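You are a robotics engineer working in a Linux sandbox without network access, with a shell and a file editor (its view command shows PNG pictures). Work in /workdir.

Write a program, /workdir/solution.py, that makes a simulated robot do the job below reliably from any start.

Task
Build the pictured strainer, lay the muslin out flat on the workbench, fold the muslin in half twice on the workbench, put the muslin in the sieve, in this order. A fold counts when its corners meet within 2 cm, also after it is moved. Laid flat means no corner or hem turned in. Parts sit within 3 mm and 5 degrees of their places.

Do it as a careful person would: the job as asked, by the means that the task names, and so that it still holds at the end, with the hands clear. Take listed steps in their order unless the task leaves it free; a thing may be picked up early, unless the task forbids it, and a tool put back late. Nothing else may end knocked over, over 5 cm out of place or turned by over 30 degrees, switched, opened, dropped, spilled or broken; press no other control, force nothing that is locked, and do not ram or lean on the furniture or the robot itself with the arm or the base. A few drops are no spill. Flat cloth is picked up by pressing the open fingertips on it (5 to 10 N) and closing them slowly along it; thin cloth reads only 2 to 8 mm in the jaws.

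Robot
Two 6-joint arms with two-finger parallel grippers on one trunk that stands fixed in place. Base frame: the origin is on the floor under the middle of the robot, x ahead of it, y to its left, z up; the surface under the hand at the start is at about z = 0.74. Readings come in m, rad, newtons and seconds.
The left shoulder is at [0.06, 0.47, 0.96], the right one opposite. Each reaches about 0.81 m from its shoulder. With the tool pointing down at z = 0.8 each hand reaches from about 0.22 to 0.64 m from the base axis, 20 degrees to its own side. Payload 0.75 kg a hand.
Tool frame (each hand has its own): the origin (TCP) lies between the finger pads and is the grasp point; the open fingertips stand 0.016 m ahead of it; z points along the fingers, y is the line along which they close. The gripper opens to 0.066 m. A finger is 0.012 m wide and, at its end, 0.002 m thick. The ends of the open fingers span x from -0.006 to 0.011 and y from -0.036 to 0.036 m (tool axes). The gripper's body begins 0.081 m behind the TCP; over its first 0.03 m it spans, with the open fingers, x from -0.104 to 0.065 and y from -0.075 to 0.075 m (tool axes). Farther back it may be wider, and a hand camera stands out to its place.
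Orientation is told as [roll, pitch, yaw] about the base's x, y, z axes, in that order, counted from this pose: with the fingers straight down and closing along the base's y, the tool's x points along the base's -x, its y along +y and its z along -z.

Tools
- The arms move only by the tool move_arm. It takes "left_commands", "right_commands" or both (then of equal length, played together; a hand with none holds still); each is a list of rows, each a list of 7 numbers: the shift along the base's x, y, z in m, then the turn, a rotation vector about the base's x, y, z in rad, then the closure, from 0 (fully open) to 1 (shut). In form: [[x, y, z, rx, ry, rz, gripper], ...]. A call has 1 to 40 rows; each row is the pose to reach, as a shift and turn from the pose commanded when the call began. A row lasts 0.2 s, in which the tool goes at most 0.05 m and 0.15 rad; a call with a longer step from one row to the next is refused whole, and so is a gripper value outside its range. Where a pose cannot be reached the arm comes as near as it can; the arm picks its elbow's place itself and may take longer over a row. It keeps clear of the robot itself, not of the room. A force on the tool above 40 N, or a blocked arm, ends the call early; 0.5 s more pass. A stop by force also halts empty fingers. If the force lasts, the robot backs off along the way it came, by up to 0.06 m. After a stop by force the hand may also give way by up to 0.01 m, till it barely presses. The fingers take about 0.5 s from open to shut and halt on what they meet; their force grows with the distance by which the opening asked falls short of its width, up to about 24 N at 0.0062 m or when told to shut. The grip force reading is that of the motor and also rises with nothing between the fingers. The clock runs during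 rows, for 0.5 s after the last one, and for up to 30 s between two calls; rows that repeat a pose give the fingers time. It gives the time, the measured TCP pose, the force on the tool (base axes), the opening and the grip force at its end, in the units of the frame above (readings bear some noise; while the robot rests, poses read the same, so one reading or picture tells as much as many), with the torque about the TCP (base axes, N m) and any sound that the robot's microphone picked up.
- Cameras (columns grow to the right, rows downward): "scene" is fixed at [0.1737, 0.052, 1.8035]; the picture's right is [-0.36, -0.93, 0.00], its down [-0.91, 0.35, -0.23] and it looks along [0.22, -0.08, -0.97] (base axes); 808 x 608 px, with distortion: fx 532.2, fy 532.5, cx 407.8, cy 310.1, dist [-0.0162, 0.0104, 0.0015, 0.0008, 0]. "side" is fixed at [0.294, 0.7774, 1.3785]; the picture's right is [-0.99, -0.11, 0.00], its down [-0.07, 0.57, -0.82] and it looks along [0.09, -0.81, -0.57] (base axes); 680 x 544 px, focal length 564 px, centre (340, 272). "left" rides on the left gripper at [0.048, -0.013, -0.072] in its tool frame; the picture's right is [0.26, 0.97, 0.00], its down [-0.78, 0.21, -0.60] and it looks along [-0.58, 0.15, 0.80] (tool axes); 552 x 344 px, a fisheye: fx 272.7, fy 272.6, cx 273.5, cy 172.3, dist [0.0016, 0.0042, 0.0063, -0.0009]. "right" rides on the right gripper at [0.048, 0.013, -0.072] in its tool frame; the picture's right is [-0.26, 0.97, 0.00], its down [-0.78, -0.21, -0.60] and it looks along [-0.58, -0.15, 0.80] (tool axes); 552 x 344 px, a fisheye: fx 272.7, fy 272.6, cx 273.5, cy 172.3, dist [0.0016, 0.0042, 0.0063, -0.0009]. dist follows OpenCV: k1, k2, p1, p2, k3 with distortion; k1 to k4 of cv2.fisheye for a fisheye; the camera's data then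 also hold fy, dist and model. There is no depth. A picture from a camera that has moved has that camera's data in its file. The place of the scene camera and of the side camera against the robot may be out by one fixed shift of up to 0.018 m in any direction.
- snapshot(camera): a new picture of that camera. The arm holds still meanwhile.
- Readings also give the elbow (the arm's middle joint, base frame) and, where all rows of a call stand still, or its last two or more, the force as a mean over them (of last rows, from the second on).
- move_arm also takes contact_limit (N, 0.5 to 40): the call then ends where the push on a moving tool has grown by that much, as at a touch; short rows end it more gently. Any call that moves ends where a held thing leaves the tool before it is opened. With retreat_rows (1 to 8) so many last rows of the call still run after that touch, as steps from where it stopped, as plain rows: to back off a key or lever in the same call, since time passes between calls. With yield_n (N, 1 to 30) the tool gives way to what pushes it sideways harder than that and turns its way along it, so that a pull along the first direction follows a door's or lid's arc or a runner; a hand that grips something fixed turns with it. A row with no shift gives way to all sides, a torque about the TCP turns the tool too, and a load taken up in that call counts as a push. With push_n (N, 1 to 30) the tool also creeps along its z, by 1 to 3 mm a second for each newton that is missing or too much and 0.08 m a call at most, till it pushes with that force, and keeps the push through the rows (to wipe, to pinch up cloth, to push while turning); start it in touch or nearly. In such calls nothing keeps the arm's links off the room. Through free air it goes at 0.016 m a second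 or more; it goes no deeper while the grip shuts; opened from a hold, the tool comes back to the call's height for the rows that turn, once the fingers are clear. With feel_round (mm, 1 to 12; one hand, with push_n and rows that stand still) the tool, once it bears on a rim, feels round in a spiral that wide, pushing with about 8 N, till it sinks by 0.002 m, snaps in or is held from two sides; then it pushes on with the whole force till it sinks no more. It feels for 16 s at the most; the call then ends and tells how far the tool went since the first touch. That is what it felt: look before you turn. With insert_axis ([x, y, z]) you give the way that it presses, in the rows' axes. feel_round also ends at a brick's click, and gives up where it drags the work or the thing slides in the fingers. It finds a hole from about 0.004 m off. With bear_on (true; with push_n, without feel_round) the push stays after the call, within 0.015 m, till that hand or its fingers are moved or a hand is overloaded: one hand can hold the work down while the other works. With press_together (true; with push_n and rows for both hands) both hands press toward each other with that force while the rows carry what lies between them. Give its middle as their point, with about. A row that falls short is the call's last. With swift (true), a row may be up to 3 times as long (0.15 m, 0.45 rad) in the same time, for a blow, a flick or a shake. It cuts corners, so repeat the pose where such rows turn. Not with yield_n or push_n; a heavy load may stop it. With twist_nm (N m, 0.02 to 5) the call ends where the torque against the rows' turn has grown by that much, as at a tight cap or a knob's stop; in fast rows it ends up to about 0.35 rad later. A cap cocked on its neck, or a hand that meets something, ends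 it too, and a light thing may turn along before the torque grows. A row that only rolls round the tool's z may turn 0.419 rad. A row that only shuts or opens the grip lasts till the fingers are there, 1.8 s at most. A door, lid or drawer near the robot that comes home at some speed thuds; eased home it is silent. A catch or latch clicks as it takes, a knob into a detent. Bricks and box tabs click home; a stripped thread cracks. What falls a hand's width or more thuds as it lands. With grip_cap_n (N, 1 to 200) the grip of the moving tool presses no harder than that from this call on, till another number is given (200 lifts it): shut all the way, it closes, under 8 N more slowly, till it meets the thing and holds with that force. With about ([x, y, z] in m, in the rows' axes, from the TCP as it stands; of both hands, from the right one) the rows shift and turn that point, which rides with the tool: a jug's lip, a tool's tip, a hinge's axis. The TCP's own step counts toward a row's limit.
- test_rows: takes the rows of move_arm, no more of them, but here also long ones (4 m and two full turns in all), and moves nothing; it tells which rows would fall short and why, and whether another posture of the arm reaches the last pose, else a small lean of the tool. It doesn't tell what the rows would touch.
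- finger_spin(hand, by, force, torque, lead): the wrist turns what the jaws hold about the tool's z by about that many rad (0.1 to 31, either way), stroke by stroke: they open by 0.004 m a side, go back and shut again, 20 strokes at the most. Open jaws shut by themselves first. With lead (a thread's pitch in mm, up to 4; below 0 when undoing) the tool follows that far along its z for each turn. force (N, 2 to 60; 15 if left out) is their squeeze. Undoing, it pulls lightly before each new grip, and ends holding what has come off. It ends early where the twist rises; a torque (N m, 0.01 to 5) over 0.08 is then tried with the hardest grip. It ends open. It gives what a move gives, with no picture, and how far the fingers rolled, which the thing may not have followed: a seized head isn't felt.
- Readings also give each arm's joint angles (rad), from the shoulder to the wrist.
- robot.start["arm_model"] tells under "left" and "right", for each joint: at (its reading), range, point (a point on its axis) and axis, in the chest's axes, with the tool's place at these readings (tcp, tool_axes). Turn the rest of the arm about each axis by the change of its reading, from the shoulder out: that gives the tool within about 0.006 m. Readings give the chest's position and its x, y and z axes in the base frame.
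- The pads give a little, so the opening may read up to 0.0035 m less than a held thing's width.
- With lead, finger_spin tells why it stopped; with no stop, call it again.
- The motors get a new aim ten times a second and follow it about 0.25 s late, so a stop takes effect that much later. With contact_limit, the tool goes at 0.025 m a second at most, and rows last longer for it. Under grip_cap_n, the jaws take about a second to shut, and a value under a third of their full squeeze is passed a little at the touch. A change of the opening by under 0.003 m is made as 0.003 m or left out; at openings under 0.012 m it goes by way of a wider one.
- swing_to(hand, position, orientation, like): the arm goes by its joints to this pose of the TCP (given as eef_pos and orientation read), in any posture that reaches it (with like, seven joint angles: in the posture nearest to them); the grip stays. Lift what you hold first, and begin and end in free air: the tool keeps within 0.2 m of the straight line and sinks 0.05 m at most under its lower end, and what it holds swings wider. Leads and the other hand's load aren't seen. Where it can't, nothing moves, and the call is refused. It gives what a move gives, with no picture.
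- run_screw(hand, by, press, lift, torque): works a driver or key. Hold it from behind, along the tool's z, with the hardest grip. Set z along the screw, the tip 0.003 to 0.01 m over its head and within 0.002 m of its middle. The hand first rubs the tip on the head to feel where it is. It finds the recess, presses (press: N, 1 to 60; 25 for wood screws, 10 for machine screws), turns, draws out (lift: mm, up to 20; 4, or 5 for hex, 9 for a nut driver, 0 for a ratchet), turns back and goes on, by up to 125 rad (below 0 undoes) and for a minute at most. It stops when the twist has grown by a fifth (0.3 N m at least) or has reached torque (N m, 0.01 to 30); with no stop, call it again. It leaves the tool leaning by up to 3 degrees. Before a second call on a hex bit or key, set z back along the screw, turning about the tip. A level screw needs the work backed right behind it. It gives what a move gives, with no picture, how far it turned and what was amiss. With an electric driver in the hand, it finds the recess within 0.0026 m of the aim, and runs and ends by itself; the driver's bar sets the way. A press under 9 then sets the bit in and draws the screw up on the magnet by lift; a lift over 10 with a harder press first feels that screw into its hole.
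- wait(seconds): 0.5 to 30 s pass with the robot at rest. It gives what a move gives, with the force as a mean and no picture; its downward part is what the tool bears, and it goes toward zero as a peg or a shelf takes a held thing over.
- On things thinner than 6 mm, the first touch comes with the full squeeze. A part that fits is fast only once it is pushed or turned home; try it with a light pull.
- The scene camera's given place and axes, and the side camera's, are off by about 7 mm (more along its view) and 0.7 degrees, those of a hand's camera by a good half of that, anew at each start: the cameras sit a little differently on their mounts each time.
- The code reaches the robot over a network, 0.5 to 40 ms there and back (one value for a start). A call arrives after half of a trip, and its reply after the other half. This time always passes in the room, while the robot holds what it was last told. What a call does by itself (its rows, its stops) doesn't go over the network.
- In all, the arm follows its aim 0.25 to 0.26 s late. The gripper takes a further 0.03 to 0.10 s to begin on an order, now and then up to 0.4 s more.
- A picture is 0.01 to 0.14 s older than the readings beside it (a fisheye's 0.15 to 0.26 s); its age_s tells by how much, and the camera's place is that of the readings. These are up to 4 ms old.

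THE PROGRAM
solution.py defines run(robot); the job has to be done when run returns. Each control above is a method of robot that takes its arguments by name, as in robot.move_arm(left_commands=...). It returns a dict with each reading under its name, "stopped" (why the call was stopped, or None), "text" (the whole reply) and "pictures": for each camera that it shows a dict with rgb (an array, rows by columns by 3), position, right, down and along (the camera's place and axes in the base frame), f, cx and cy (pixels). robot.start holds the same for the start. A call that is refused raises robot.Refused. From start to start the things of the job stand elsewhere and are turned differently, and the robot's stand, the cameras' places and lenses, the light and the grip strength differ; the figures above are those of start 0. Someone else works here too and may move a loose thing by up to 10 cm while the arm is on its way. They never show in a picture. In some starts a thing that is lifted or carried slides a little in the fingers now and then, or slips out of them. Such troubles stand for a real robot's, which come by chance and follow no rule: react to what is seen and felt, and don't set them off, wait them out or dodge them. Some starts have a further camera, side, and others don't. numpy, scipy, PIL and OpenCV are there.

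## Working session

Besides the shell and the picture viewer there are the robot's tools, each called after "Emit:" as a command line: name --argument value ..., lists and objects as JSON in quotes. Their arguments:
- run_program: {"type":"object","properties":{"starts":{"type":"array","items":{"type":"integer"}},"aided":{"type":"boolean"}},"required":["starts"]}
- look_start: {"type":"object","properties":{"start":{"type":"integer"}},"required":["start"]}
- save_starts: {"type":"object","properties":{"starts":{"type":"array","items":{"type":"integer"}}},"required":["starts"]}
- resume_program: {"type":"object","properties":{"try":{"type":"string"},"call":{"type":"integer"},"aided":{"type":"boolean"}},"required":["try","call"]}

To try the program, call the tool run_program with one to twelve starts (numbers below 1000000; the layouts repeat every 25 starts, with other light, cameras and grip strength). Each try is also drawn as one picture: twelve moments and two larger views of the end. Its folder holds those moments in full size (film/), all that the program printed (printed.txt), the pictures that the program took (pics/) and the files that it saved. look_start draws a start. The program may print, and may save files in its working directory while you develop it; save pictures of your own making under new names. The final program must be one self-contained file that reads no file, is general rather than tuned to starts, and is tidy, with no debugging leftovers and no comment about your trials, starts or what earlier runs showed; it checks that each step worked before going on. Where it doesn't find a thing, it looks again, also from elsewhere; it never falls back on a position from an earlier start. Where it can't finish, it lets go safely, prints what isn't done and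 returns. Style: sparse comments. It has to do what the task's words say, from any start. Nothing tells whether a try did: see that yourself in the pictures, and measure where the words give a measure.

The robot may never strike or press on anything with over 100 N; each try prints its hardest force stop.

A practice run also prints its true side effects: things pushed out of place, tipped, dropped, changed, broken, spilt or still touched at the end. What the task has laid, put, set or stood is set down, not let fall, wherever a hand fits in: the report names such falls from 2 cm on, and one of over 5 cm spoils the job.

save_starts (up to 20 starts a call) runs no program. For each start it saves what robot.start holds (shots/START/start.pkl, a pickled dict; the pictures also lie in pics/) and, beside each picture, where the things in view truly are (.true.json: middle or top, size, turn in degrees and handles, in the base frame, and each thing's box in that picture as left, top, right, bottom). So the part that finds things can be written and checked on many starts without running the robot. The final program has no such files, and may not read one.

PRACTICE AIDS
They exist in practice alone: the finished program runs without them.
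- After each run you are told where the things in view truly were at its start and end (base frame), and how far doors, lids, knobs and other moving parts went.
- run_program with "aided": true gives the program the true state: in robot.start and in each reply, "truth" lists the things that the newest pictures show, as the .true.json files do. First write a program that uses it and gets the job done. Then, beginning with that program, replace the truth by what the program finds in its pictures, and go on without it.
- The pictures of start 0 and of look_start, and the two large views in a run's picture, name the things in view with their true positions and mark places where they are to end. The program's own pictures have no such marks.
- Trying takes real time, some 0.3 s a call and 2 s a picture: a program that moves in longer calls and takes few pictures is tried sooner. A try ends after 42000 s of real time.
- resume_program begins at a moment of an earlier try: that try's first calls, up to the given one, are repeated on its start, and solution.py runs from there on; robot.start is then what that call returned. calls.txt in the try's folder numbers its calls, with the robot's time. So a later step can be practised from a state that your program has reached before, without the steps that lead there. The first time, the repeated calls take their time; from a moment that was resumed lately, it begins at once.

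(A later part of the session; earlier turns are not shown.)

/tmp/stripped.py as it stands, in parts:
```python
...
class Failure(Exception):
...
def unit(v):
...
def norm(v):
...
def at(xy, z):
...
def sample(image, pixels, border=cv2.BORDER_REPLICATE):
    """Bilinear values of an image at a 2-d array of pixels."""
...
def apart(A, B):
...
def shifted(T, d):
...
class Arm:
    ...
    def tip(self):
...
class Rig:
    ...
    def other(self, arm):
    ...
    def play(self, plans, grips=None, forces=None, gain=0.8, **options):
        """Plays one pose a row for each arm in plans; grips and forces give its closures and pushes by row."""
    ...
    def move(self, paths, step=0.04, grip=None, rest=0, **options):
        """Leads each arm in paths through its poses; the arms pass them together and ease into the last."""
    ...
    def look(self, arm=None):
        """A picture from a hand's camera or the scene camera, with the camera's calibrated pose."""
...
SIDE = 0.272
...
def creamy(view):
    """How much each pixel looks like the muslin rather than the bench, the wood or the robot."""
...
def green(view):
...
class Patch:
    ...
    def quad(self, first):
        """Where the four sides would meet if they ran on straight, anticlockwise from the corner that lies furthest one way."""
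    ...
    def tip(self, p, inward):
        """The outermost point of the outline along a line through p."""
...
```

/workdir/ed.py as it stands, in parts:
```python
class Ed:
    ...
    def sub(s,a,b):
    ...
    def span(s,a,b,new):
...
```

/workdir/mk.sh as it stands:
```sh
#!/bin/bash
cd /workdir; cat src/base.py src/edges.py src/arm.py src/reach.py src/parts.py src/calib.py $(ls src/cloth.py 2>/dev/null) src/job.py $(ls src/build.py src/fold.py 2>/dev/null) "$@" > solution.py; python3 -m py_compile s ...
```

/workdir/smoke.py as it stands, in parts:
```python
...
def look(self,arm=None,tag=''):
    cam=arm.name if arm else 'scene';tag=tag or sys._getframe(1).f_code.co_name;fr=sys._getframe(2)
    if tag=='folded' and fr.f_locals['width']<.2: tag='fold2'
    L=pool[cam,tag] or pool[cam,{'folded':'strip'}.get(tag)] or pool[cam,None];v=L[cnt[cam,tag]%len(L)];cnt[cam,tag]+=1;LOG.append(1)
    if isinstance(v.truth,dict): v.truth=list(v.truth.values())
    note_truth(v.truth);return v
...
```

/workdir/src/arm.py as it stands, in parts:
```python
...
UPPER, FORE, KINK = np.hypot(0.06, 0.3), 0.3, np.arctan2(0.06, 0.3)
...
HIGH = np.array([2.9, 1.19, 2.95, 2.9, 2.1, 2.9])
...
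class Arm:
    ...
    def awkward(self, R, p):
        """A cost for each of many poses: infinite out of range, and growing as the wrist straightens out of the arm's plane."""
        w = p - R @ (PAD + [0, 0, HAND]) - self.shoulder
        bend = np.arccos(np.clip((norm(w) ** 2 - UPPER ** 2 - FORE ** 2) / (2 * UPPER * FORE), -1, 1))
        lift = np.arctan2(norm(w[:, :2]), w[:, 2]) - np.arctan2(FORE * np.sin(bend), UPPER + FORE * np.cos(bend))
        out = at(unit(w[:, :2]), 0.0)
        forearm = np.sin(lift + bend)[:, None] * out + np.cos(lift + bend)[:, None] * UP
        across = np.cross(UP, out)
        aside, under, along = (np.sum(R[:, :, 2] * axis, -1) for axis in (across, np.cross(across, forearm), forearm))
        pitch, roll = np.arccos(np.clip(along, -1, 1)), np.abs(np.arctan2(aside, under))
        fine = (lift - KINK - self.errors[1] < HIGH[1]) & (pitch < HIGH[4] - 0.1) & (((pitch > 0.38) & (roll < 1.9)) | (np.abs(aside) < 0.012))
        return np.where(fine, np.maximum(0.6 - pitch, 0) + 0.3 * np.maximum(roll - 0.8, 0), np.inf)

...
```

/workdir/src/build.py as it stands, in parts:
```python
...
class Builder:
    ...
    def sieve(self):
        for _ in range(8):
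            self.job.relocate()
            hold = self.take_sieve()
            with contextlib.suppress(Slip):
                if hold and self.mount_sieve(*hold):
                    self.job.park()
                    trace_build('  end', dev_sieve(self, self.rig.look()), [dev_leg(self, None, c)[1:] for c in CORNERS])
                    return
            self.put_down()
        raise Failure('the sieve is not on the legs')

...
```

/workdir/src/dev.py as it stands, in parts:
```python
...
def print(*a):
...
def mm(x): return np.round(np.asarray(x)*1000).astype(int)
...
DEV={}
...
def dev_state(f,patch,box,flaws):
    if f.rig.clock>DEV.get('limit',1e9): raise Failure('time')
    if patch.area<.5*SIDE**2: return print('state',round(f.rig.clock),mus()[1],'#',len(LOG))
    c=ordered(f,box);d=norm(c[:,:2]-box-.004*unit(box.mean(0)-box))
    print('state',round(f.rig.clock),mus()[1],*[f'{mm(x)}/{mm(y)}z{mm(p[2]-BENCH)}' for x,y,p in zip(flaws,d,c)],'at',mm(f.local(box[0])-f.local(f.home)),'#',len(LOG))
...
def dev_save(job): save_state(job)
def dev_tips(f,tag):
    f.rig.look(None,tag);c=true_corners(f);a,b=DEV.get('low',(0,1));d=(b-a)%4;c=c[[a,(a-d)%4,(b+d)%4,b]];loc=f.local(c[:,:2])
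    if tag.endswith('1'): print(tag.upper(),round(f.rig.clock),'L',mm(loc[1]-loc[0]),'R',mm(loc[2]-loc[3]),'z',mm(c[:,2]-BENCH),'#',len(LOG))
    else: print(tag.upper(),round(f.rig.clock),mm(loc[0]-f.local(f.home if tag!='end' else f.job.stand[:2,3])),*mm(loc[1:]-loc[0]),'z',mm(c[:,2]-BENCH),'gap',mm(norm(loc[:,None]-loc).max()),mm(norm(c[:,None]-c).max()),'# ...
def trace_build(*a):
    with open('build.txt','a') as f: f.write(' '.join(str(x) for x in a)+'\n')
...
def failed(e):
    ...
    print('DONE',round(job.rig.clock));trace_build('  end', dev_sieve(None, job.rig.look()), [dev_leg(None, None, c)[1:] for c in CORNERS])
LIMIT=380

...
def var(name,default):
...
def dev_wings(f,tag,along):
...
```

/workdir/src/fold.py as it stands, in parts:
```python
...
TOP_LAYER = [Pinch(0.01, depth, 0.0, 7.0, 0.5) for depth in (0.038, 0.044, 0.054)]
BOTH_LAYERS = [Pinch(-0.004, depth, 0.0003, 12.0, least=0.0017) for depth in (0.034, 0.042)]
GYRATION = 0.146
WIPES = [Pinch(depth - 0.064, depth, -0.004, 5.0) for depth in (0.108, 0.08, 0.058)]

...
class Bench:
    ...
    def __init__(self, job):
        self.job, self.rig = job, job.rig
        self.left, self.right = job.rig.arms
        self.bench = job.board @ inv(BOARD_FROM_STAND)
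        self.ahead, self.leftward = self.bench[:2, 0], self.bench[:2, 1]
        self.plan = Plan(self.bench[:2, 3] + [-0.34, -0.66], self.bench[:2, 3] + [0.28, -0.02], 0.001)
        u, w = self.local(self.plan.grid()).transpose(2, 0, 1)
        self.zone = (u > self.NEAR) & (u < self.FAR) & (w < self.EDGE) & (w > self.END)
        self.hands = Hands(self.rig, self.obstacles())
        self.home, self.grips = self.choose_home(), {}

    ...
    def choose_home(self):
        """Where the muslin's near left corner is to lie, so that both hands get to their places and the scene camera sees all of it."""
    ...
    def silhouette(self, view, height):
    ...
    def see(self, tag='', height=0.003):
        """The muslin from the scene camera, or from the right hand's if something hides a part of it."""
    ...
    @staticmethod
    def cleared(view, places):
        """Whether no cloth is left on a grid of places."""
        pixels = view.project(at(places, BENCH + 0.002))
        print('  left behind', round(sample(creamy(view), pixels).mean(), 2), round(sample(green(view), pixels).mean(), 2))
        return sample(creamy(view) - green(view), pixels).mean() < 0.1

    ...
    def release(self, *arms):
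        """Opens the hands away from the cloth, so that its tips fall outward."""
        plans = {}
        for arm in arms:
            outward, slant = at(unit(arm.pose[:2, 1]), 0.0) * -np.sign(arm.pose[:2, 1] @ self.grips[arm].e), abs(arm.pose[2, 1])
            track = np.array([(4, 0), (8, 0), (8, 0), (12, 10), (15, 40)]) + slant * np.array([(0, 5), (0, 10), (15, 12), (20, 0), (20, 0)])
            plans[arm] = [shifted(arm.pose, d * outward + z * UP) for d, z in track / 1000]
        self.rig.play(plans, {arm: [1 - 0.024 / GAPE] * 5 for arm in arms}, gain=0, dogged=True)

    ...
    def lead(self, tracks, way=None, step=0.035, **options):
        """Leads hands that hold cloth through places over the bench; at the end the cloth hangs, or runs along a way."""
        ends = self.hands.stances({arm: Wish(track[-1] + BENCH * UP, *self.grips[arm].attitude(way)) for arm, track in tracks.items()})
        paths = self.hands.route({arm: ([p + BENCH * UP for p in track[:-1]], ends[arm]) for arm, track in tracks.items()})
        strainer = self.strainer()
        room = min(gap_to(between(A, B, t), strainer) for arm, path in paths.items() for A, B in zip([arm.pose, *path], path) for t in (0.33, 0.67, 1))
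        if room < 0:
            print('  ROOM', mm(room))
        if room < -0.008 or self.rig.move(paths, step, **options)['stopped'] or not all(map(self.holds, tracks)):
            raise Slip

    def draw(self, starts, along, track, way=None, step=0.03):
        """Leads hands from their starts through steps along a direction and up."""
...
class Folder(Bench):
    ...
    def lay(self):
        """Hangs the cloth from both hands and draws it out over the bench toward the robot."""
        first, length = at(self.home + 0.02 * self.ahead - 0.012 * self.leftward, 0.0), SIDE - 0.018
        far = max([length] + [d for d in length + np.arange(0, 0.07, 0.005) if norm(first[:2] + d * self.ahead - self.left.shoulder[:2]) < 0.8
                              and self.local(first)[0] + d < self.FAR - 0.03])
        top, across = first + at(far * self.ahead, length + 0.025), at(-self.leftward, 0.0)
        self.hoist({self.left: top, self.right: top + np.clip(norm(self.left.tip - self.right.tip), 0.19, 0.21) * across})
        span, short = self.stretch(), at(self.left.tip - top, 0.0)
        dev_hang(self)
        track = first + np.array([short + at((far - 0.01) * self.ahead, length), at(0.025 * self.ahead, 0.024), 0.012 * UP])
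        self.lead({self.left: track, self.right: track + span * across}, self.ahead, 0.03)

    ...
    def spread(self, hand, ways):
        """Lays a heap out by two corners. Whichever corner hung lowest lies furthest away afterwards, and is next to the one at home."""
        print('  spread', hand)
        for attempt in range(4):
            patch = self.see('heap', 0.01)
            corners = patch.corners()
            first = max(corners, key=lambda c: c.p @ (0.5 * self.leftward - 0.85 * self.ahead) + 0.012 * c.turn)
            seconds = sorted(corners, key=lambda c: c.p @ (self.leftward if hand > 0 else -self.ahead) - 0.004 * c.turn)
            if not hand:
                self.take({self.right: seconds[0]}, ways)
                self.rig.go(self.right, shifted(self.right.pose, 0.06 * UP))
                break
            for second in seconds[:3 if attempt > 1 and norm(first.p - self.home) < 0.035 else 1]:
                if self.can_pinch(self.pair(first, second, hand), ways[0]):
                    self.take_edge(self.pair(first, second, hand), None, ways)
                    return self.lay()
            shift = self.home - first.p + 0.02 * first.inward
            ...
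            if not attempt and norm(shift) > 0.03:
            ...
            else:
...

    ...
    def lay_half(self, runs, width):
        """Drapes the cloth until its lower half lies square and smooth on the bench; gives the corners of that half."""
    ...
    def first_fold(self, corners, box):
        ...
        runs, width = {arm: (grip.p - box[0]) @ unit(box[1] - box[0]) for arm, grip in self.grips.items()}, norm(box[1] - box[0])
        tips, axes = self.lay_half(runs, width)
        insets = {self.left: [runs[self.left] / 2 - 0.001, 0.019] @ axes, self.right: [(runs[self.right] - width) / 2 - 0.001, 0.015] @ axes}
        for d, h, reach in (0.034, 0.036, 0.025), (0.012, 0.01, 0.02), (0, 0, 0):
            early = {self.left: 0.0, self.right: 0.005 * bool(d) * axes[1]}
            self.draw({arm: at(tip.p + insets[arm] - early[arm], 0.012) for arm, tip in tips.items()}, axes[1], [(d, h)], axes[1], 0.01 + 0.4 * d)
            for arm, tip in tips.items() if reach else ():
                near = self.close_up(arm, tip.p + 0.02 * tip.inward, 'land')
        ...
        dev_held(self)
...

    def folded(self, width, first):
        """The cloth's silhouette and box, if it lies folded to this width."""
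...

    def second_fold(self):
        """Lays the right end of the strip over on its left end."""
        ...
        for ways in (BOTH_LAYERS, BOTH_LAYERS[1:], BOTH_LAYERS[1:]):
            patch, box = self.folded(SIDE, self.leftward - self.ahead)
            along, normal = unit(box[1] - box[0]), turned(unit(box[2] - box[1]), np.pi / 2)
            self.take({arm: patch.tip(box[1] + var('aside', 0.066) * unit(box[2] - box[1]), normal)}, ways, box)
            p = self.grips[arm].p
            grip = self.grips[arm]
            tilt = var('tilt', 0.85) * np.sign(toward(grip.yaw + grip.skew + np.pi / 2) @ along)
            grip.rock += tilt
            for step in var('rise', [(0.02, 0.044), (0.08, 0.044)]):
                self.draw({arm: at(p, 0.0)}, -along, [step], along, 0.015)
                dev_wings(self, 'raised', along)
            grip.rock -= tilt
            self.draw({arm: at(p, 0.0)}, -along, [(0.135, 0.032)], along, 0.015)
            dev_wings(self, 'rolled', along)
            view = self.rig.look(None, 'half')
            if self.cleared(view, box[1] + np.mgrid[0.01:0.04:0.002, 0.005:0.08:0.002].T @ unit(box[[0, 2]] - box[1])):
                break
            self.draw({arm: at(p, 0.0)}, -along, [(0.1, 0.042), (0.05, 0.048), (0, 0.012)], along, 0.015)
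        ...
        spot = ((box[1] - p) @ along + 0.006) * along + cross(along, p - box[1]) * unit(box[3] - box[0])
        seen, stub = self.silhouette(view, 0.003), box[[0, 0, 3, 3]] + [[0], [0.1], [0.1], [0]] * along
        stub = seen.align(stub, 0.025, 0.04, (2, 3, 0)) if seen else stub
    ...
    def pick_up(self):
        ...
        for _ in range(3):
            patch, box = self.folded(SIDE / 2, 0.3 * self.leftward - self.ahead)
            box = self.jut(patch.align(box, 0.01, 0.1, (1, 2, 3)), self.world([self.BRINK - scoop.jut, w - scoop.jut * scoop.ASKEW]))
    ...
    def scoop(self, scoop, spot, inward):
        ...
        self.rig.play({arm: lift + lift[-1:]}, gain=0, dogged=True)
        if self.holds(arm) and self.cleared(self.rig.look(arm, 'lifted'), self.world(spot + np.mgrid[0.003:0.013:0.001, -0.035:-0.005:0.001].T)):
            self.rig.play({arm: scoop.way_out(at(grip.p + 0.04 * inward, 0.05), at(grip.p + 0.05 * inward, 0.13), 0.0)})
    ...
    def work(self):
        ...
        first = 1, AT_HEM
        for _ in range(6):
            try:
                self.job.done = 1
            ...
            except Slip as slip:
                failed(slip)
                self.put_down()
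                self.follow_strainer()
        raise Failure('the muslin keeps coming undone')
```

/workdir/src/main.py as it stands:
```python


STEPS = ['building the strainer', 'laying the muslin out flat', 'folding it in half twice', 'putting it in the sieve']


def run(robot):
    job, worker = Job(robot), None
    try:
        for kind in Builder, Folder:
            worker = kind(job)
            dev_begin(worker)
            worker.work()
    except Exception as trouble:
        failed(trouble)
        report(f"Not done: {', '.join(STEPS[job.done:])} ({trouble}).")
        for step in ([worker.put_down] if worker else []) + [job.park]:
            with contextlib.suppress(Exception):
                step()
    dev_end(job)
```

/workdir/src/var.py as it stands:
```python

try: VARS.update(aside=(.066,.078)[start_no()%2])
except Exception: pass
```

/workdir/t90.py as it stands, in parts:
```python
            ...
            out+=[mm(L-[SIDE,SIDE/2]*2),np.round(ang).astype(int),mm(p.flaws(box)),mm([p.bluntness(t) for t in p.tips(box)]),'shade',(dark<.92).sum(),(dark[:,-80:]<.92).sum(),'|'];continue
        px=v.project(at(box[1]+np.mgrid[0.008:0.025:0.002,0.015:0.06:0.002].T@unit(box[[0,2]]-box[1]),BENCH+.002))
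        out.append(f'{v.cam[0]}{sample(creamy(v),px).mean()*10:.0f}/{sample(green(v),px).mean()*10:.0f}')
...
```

```bash
cd /workdir && cp -r src src_v14 && python3 - <<'EOF'
from ed import *
with Ed('reach.py') as e:
    e.sub("(((pitch > 0.38) & (roll < 1.9)) | (np.abs(aside) < 0.012))","(pitch > np.where(np.abs(aside) < 0.012, 0.1, 0.38 + 9 * (roll > 1.9)))")
with Ed('fold.py') as e:
    e.sub('''        """Opens the hands away from the cloth, so that its tips fall outward."""
        plans = {}
''','''        """Opens the hands away from the cloth, so that its tips fall outward. A hem between two hands is slackened first, or it would snap back."""
        if len(arms) > 1 and all(map(self.holds, arms)):
            self.rig.play({arm: [shifted(arm.pose, 0.0015 * unit(self.rig.other(arm).tip - arm.tip))] * 2 for arm in arms}, gain=0)
        plans = {}
''')
    e.sub('''        if room < -0.008 or self.rig.move(paths, step, **options)['stopped'] or not all(map(self.holds, tracks)):
            raise Slip
''','''        if room < -0.008 or self.rig.move(paths, step, gain=0.8 * (len(tracks) < 2), **options)['stopped'] or not all(map(self.holds, tracks)):
            raise Slip
        for _ in range(2):
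            if any(not arm.synced and apart(arm.pose, T)[0] > 0.008 for arm, T in ends.items()) and way is not None:
                print('  again', *[mm(apart(arm.pose, T)[0]) for arm, T in ends.items()])
                self.rig.move({arm: [T] for arm, T in ends.items()}, step, gain=0.1)
''')
    e.sub("self.right: track + span * across}, self.ahead, 0.03)","self.right: track + (span - np.array([[0], [0.006], [0.01]])) * across}, self.ahead, 0.03)")
    e.sub('''        tips, axes = self.lay_half(runs, width)
''','''        span = norm(self.left.tip - self.right.tip) + 0.003
        tips, axes = self.lay_half(runs, width)
''')
    e.sub('''            self.draw({arm: at(tip.p + insets[arm] - early[arm], 0.012) for arm, tip in tips.items()}, axes[1], [(d, h)], axes[1], 0.01 + 0.4 * d)
''','''            spots = {arm: tip.p + insets[arm] - early[arm] for arm, tip in tips.items()}
            excess = max(norm(spots[self.left] - spots[self.right]) - span, 0) / 2 * axes[0]
            self.draw({arm: at(p + arm.side * excess, 0.012) for arm, p in spots.items()}, axes[1], [(d, h)], axes[1], 0.01 + 0.4 * d)
''')
    e.span('''    def folded(self, width, first):''','''    def second_fold(self):''','''    def folded(self, size, first):
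        """The cloth's silhouette and box, if it lies neatly folded to this size."""
        patch = self.see('folded', 0.005)
        box = patch.quad(first)
        misfit, flaws = norm(np.roll(box, -1, 0) - box) - size * 2, patch.flaws(box)
        print('  folded', mm(misfit), mm(flaws))
        if max(np.abs(misfit).max(), flaws[0] - 0.005, flaws[1]) > self.tolerance:
            raise Slip
        return patch, box

''')
    e.sub("self.folded(SIDE, self.leftward","self.folded(STRIP, self.leftward")
    e.sub("self.folded(SIDE / 2, 0.3","self.folded(PACKET, 0.3")
    e.sub("GYRATION = 0.146\n","STRIP, PACKET = (SIDE + 0.005, SIDE / 2), (SIDE / 2 + 0.005,) * 2\nGYRATION = 0.146\n")
    e.sub("self.home, self.grips = self.choose_home(), {}","self.home, self.grips, self.tolerance = self.choose_home(), {}, 0.009")
    e.sub('''                failed(slip)
''','''                failed(slip)
                self.tolerance += 0.001
''')
    e.sub("for _ in range(6):\n            try:","for _ in range(8):\n            try:")
    e.sub("c.p @ (self.leftward if hand > 0 else -self.ahead)","c.p @ (self.leftward + 0.5 * (ways is TOP_LAYER) * self.ahead if hand > 0 else -self.ahead)")
    e.sub("def cleared(view, places):","def cleared(view, places, share):")
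    e.sub('''        return sample(creamy(view) - green(view), pixels).mean() < 0.1''','''        return sample((1 - share) * creamy(view) - share * green(view), pixels).mean() < 0.05''')
    e.sub('''Whether no cloth is left on a grid of places.''','''Whether cloth is left on less than this share of a grid of places.''')
    e.sub("-0.035:-0.005:0.001].T)):","-0.035:-0.005:0.001].T), 0.5):")
    e.sub('''            view = self.rig.look(None, 'half')
            if self.cleared(view, box[1] + np.mgrid[0.01:0.04:0.002, 0.005:0.08:0.002].T @ unit(box[[0, 2]] - box[1])):
''','''            view, end = self.rig.look(None, 'half'), box[1] + np.mgrid[0.015:0.05:0.002, 0.005:0.065:0.002].T @ unit(box[[0, 2]] - box[1])
            if self.cleared(view, end, 0.1) & self.cleared(self.rig.look(arm, 'rolled'), end, 0.1):
''')
    e.sub("                dev_wings(self, 'raised', along)\n","")
    e.sub("            dev_wings(self, 'rolled', along)\n","")
    e.sub("var('aside', 0.066)","0.069").__class__
EOF
cat ed.py; grep -n "def second_fold" -B3 -A3 src/fold.py; sed -i 's/np.mgrid\[0.008:0.025:0.002,0.015:0.06:0.002\]/np.mgrid[0.015:0.05:0.002, 0.005:0.065:0.002]/; s/.raised.,//' t90.py; python3 t90.py 076 077 | sed 's/ \[.*|//' | tr '\n' ';'
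```

```text
class Ed:
    def __init__(s,name): s.name='/workdir/src/'+name;s.t=open(s.name).read()
    def __enter__(s): return s
    def __exit__(s,e,*a):
        if not e: open(s.name,'w').write(s.t)
    def sub(s,a,b):
        assert s.t.count(a)==1,(s.t.count(a),a);s.t=s.t.replace(a,b)
    def span(s,a,b,new):
        i=s.t.index(a);j=s.t.index(b,i) if b else len(s.t);s.t=s.t[:i]+new+s.t[j:]
545-            raise Slip
546-        return patch, box
547-
548:    def second_fold(self):
549-        """Lays the right end of the strip over on its left end."""
550-        arm = self.right
551-        for ways in (BOTH_LAYERS, BOTH_LAYERS[1:], BOTH_LAYERS[1:]):
27 r0/2 s0/10;28 r0/10 s0/10;30 r0/10 s0/10;33 r0/10 s0/5;36 r0/10 s0/10;39 r0/10 s0/10;44 r0/10 s0/10;50 r4/6 s5/5;51 r0/10 s0/2;52 r0/10 s0/10;54 r0/10 s0/3;56 r0/10 s0/6;57 r0/10 s1/1;59 r0/10 s0/10;60 r0/10 s1/2;62 r0/10 s0/10;66 r0/10 s1/2;Traceback (most recent call last):
  File "<stdin>", line 3, in <module>
  File "/workdir/ed.py", line 7, in sub
    assert s.t.count(a)==1,(s.t.count(a),a);s.t=s.t.replace(a,b)
           ^^^^^^^^^^^^^^^
AssertionError: (0, '(((pitch > 0.38) & (roll < 1.9)) | (np.abs(aside) < 0.012))')
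```

```bash
cd /workdir && grep -n "fine = " src/reach.py && python3 - <<'EOF'
from ed import *
with Ed('reach.py') as e:
    e.span("        fine = ","        return np.where(fine","""        least = np.select([np.abs(aside) < 0.012, roll < 1.9], [0.1, 0.38], np.inf)
        fine = (lift - KINK - self.errors[1] < HIGH[1]) & (least < pitch) & (pitch < HIGH[4] - 0.1)
""")
with Ed('fold.py') as e:
    e.sub('''        """Opens the hands away from the cloth, so that its tips fall outward."""
        plans = {}
''','''        """Opens the hands away from the cloth, so that its tips fall outward. A hem between two hands is slackened first, or it would snap back."""
        if len(arms) > 1 and all(map(self.holds, arms)):
            self.rig.play({arm: [shifted(arm.pose, 0.0015 * unit(self.rig.other(arm).tip - arm.tip))] * 2 for arm in arms}, gain=0)
        plans = {}
''')
    e.sub('''        if room < -0.008 or self.rig.move(paths, step, **options)['stopped'] or not all(map(self.holds, tracks)):
            raise Slip
''','''        if room < -0.008 or self.rig.move(paths, step, gain=0.8 * (len(tracks) < 2), **options)['stopped'] or not all(map(self.holds, tracks)):
            raise Slip
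        for _ in range(2):
            if any(not arm.synced and apart(arm.pose, T)[0] > 0.008 for arm, T in ends.items()) and way is not None:
                print('  again', *[mm(apart(arm.pose, T)[0]) for arm, T in ends.items()])
                self.rig.move({arm: [T] for arm, T in ends.items()}, step, gain=0.1)
''')
    e.sub("self.right: track + span * across}, self.ahead, 0.03)","self.right: track + (span - np.array([[0], [0.006], [0.01]])) * across}, self.ahead, 0.03)")
    e.sub('''        tips, axes = self.lay_half(runs, width)
''','''        span = norm(self.left.tip - self.right.tip) + 0.003
        tips, axes = self.lay_half(runs, width)
''')
    e.sub('''            self.draw({arm: at(tip.p + insets[arm] - early[arm], 0.012) for arm, tip in tips.items()}, axes[1], [(d, h)], axes[1], 0.01 + 0.4 * d)
''','''            spots = {arm: tip.p + insets[arm] - early[arm] for arm, tip in tips.items()}
            excess = max(norm(spots[self.left] - spots[self.right]) - span, 0) / 2 * axes[0]
            self.draw({arm: at(p + arm.side * excess, 0.012) for arm, p in spots.items()}, axes[1], [(d, h)], axes[1], 0.01 + 0.4 * d)
''')
    e.span('''    def folded(self, width, first):''','''    def second_fold(self):''','''    def folded(self, size, first):
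        """The cloth's silhouette and box, if it lies neatly folded to this size."""
        patch = self.see('folded', 0.005)
        box = patch.quad(first)
        misfit, flaws = norm(np.roll(box, -1, 0) - box) - size * 2, patch.flaws(box)
        print('  folded', mm(misfit), mm(flaws))
        if max(np.abs(misfit).max(), flaws[0] - 0.005, flaws[1]) > self.tolerance:
            raise Slip
        return patch, box

''')
    e.sub("self.folded(SIDE, self.leftward","self.folded(STRIP, self.leftward")
    e.sub("self.folded(SIDE / 2, 0.3","self.folded(PACKET, 0.3")
    e.sub("GYRATION = 0.146\n","STRIP, PACKET = (SIDE + 0.005, SIDE / 2), (SIDE / 2 + 0.005,) * 2\nGYRATION = 0.146\n")
    e.sub("self.home, self.grips = self.choose_home(), {}","self.home, self.grips, self.tolerance = self.choose_home(), {}, 0.009")
    e.sub('''                failed(slip)
''','''                failed(slip)
                self.tolerance += 0.001
''')
    e.sub("for _ in range(6):\n            try:","for _ in range(8):\n            try:")
    e.sub("c.p @ (self.leftward if hand > 0 else -self.ahead)","c.p @ (self.leftward + 0.5 * (ways is TOP_LAYER) * self.ahead if hand > 0 else -self.ahead)")
    e.sub("def cleared(view, places):","def cleared(view, places, share):")
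    e.sub('''        return sample(creamy(view) - green(view), pixels).mean() < 0.1''','''        return sample((1 - share) * creamy(view) - share * green(view), pixels).mean() < 0.05''')
    e.sub('''Whether no cloth is left on a grid of places.''','''Whether cloth is left on no more than about this share of a grid of places.''')
    e.sub("-0.035:-0.005:0.001].T)):","-0.035:-0.005:0.001].T), 0.5):")
    e.sub('''            if self.cleared(view, box[1] + np.mgrid[0.01:0.04:0.002, 0.005:0.08:0.002].T @ unit(box[[0, 2]] - box[1])):
''','''            if self.cleared(self.rig.look(arm, 'rolled'), box[1] + np.mgrid[0.015:0.05:0.002, 0.005:0.065:0.002].T @ unit(box[[0, 2]] - box[1]), 0.1):
''')
    e.sub("            view = self.rig.look(None, 'half')\n","")
    e.sub("seen, stub = self.silhouette(view, 0.003),","seen, stub = self.silhouette(self.rig.look(None, 'half2'), 0.003),")
    e.sub("                dev_wings(self, 'raised', along)\n","")
    e.sub("            dev_wings(self, 'rolled', along)\n","")
    e.sub("var('aside', 0.066)","0.069")
    e.sub("var('tilt', 0.85)","0.85")
    e.sub("var('rise', [(0.02, 0.044), (0.08, 0.044)])","(0.02, 0.044), (0.08, 0.044)")
EOF
grep -n "free = gain" -B2 -A7 src/arm.py
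```

```text
199-        reply = self.send({arm: list(zip(aims[arm][0], grips.get(arm, [arm.grip] * len(plans[arm])))) for arm in plans}, **options)
200-        for arm, (_, goal, drag) in aims.items():
201:            free = gain and arm not in forces and not self.halted
202-            if free and arm.synced:
203-                arm.learn(starts[arm], goal, drag, gain)
204-            arm.drag = np.where(drag == 0, arm.drag, drag)
205-            if free and not arm.synced and np.all(drag[:3] != 0):
206-                arm.guess_aim(1.0)
207-        return reply
208-
```

```bash
cd /workdir && cat > /tmp/e.py <<'EOF'
from ed import *
with Ed('arm.py') as e:
    e.span("        fine = ","        return np.where(fine","""        least = np.select([np.abs(aside) < 0.012, roll < 1.9], [0.1, 0.38], np.inf)
        fine = (lift - KINK - self.errors[1] < HIGH[1]) & (least < pitch) & (pitch < HIGH[4] - 0.1)
""")
with Ed('fold.py') as e:
    e.sub('''        """Opens the hands away from the cloth, so that its tips fall outward."""
        plans = {}
''','''        """Opens the hands away from the cloth, so that its tips fall outward. A hem between two hands is slackened first, or it would snap back."""
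        if len(arms) > 1 and all(map(self.holds, arms)):
            self.rig.play({arm: [shifted(arm.pose, 0.0015 * unit(self.rig.other(arm).tip - arm.tip))] * 2 for arm in arms}, gain=0)
        plans = {}
''')
    e.sub('''        if room < -0.008 or self.rig.move(paths, step, **options)['stopped'] or not all(map(self.holds, tracks)):
            raise Slip
''','''        if room < -0.008 or self.rig.move(paths, step, gain=0.8 * (len(tracks) < 2), **options)['stopped'] or not all(map(self.holds, tracks)):
            raise Slip
        for _ in range(2):
            if any(not arm.synced and apart(arm.pose, T)[0] > 0.008 for arm, T in ends.items()) and way is not None:
                print('  again', *[mm(apart(arm.pose, T)[0]) for arm, T in ends.items()])
                self.rig.move({arm: [T] for arm, T in ends.items()}, step, gain=0.1)
''')
    e.sub("self.right: track + span * across}, self.ahead, 0.03)","self.right: track + (span - np.array([[0], [0.006], [0.01]])) * across}, self.ahead, 0.03)")
    e.sub('''        tips, axes = self.lay_half(runs, width)
''','''        span = norm(self.left.tip - self.right.tip) + 0.003
        tips, axes = self.lay_half(runs, width)
''')
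    e.sub('''            self.draw({arm: at(tip.p + insets[arm] - early[arm], 0.012) for arm, tip in tips.items()}, axes[1], [(d, h)], axes[1], 0.01 + 0.4 * d)
''','''            spots = {arm: tip.p + insets[arm] - early[arm] for arm, tip in tips.items()}
            excess = max(norm(spots[self.left] - spots[self.right]) - span, 0) / 2 * axes[0]
            self.draw({arm: at(p + arm.side * excess, 0.012) for arm, p in spots.items()}, axes[1], [(d, h)], axes[1], 0.01 + 0.4 * d)
''')
    e.span('''    def folded(self, width, first):''','''    def second_fold(self):''','''    def folded(self, size, first):
        """The cloth's silhouette and box, if it lies neatly folded to this size."""
        patch = self.see('folded', 0.005)
        box = patch.quad(first)
        misfit, flaws = norm(np.roll(box, -1, 0) - box) - size * 2, patch.flaws(box)
        print('  folded', mm(misfit), mm(flaws))
        if max(np.abs(misfit).max(), flaws[0] - 0.005, flaws[1]) > self.tolerance:
            raise Slip
        return patch, box

''')
    e.sub("self.folded(SIDE, self.leftward","self.folded(STRIP, self.leftward")
    e.sub("self.folded(SIDE / 2, 0.3","self.folded(PACKET, 0.3")
    e.sub("GYRATION = 0.146\n","STRIP, PACKET = (SIDE + 0.005, SIDE / 2), (SIDE / 2 + 0.005,) * 2\nGYRATION = 0.146\n")
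    e.sub("self.home, self.grips = self.choose_home(), {}","self.home, self.grips, self.tolerance = self.choose_home(), {}, 0.009")
    e.sub('''                failed(slip)
''','''                failed(slip)
                self.tolerance += 0.001
''')
    e.sub("for _ in range(6):\n            try:","for _ in range(8):\n            try:")
    e.sub("c.p @ (self.leftward if hand > 0 else -self.ahead)","c.p @ (self.leftward + 0.5 * (ways is TOP_LAYER) * self.ahead if hand > 0 else -self.ahead)")
    e.sub("def cleared(view, places):","def cleared(view, places, share):")
    e.sub('''        return sample(creamy(view) - green(view), pixels).mean() < 0.1''','''        return sample((1 - share) * creamy(view) - share * green(view), pixels).mean() < 0.05''')
    e.sub('''Whether no cloth is left on a grid of places.''','''Whether cloth is left on no more than about this share of a grid of places.''')
    e.sub("-0.035:-0.005:0.001].T)):","-0.035:-0.005:0.001].T), 0.5):")
    e.sub('''            if self.cleared(view, box[1] + np.mgrid[0.01:0.04:0.002, 0.005:0.08:0.002].T @ unit(box[[0, 2]] - box[1])):
''','''            if self.cleared(self.rig.look(arm, 'rolled'), box[1] + np.mgrid[0.015:0.05:0.002, 0.005:0.065:0.002].T @ unit(box[[0, 2]] - box[1]), 0.1):
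''')
    e.sub("            view = self.rig.look(None, 'half')\n","")
    e.sub("seen, stub = self.silhouette(view, 0.003),","seen, stub = self.silhouette(self.rig.look(None, 'stub'), 0.003),")
    e.sub("var('aside', 0.066)","0.069")
    e.sub("var('tilt', 0.85)","0.85")
    e.sub("var('rise', [(0.02, 0.044), (0.08, 0.044)])","(0.02, 0.044), (0.08, 0.044)")
with Ed('dev.py') as e:
    e.sub("LIMIT=380","LIMIT=420")
EOF
PYTHONPATH=. python3 /tmp/e.py && echo > src/var.py && ./mk.sh src/dev.py src/var.py src/main.py && python3 smoke.py 077_start62 | cut -c1-900
```

```text
built strainer state spread slide slide pinch stretch hang state iron slide slide state wipe state turn slide moved slide moved slide moved state pinch half land land land land held RAW1 
FAIL KeyError("local variable ''width'' is not defined") [('run_', 2765), ('work', 2557), ('second_fold', 2359), ('folded', 2347), ('see', 1945), ('look', 11)] DONE
```

```bash
cd /workdir && sed -i "s/fr.f_locals\['width'\]<.2/fr.f_locals['size'][0]<.2/" smoke.py && python3 - <<'EOF'
from ed import *
with Ed('dev.py') as e:
    e.sub("    if f.rig.clock>DEV.get('limit',1e9): raise Failure('time')\n","    if f.rig.clock>DEV.get('limit',1e9)-50: raise Failure('time')\n")
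    e.sub("def dev_tips(f,tag):\n","def dev_tips(f,tag):\n    _tips(f,tag)\n    if f.rig.clock>DEV.get('limit',1e9) and tag in('raw1','raw2','comb','wiped','back'): raise Failure('time')\ndef _tips(f,tag):\n")
    e.sub("LIMIT=420","LIMIT=430")
EOF
./mk.sh src/dev.py src/main.py && python3 smoke.py 077_start62 | cut -c1-900
```

```text
built strainer state spread slide slide pinch stretch hang state iron slide slide state wipe state turn slide moved slide moved slide moved state pinch half land land land land held RAW1 folded pinch raised raised rolled left stub held2 RAW2 slide slide COMB shade shade WIPED slide FOLD2 stance folded slide jutted slide jutted brink low scooped left UP DOWN END in DONE
```

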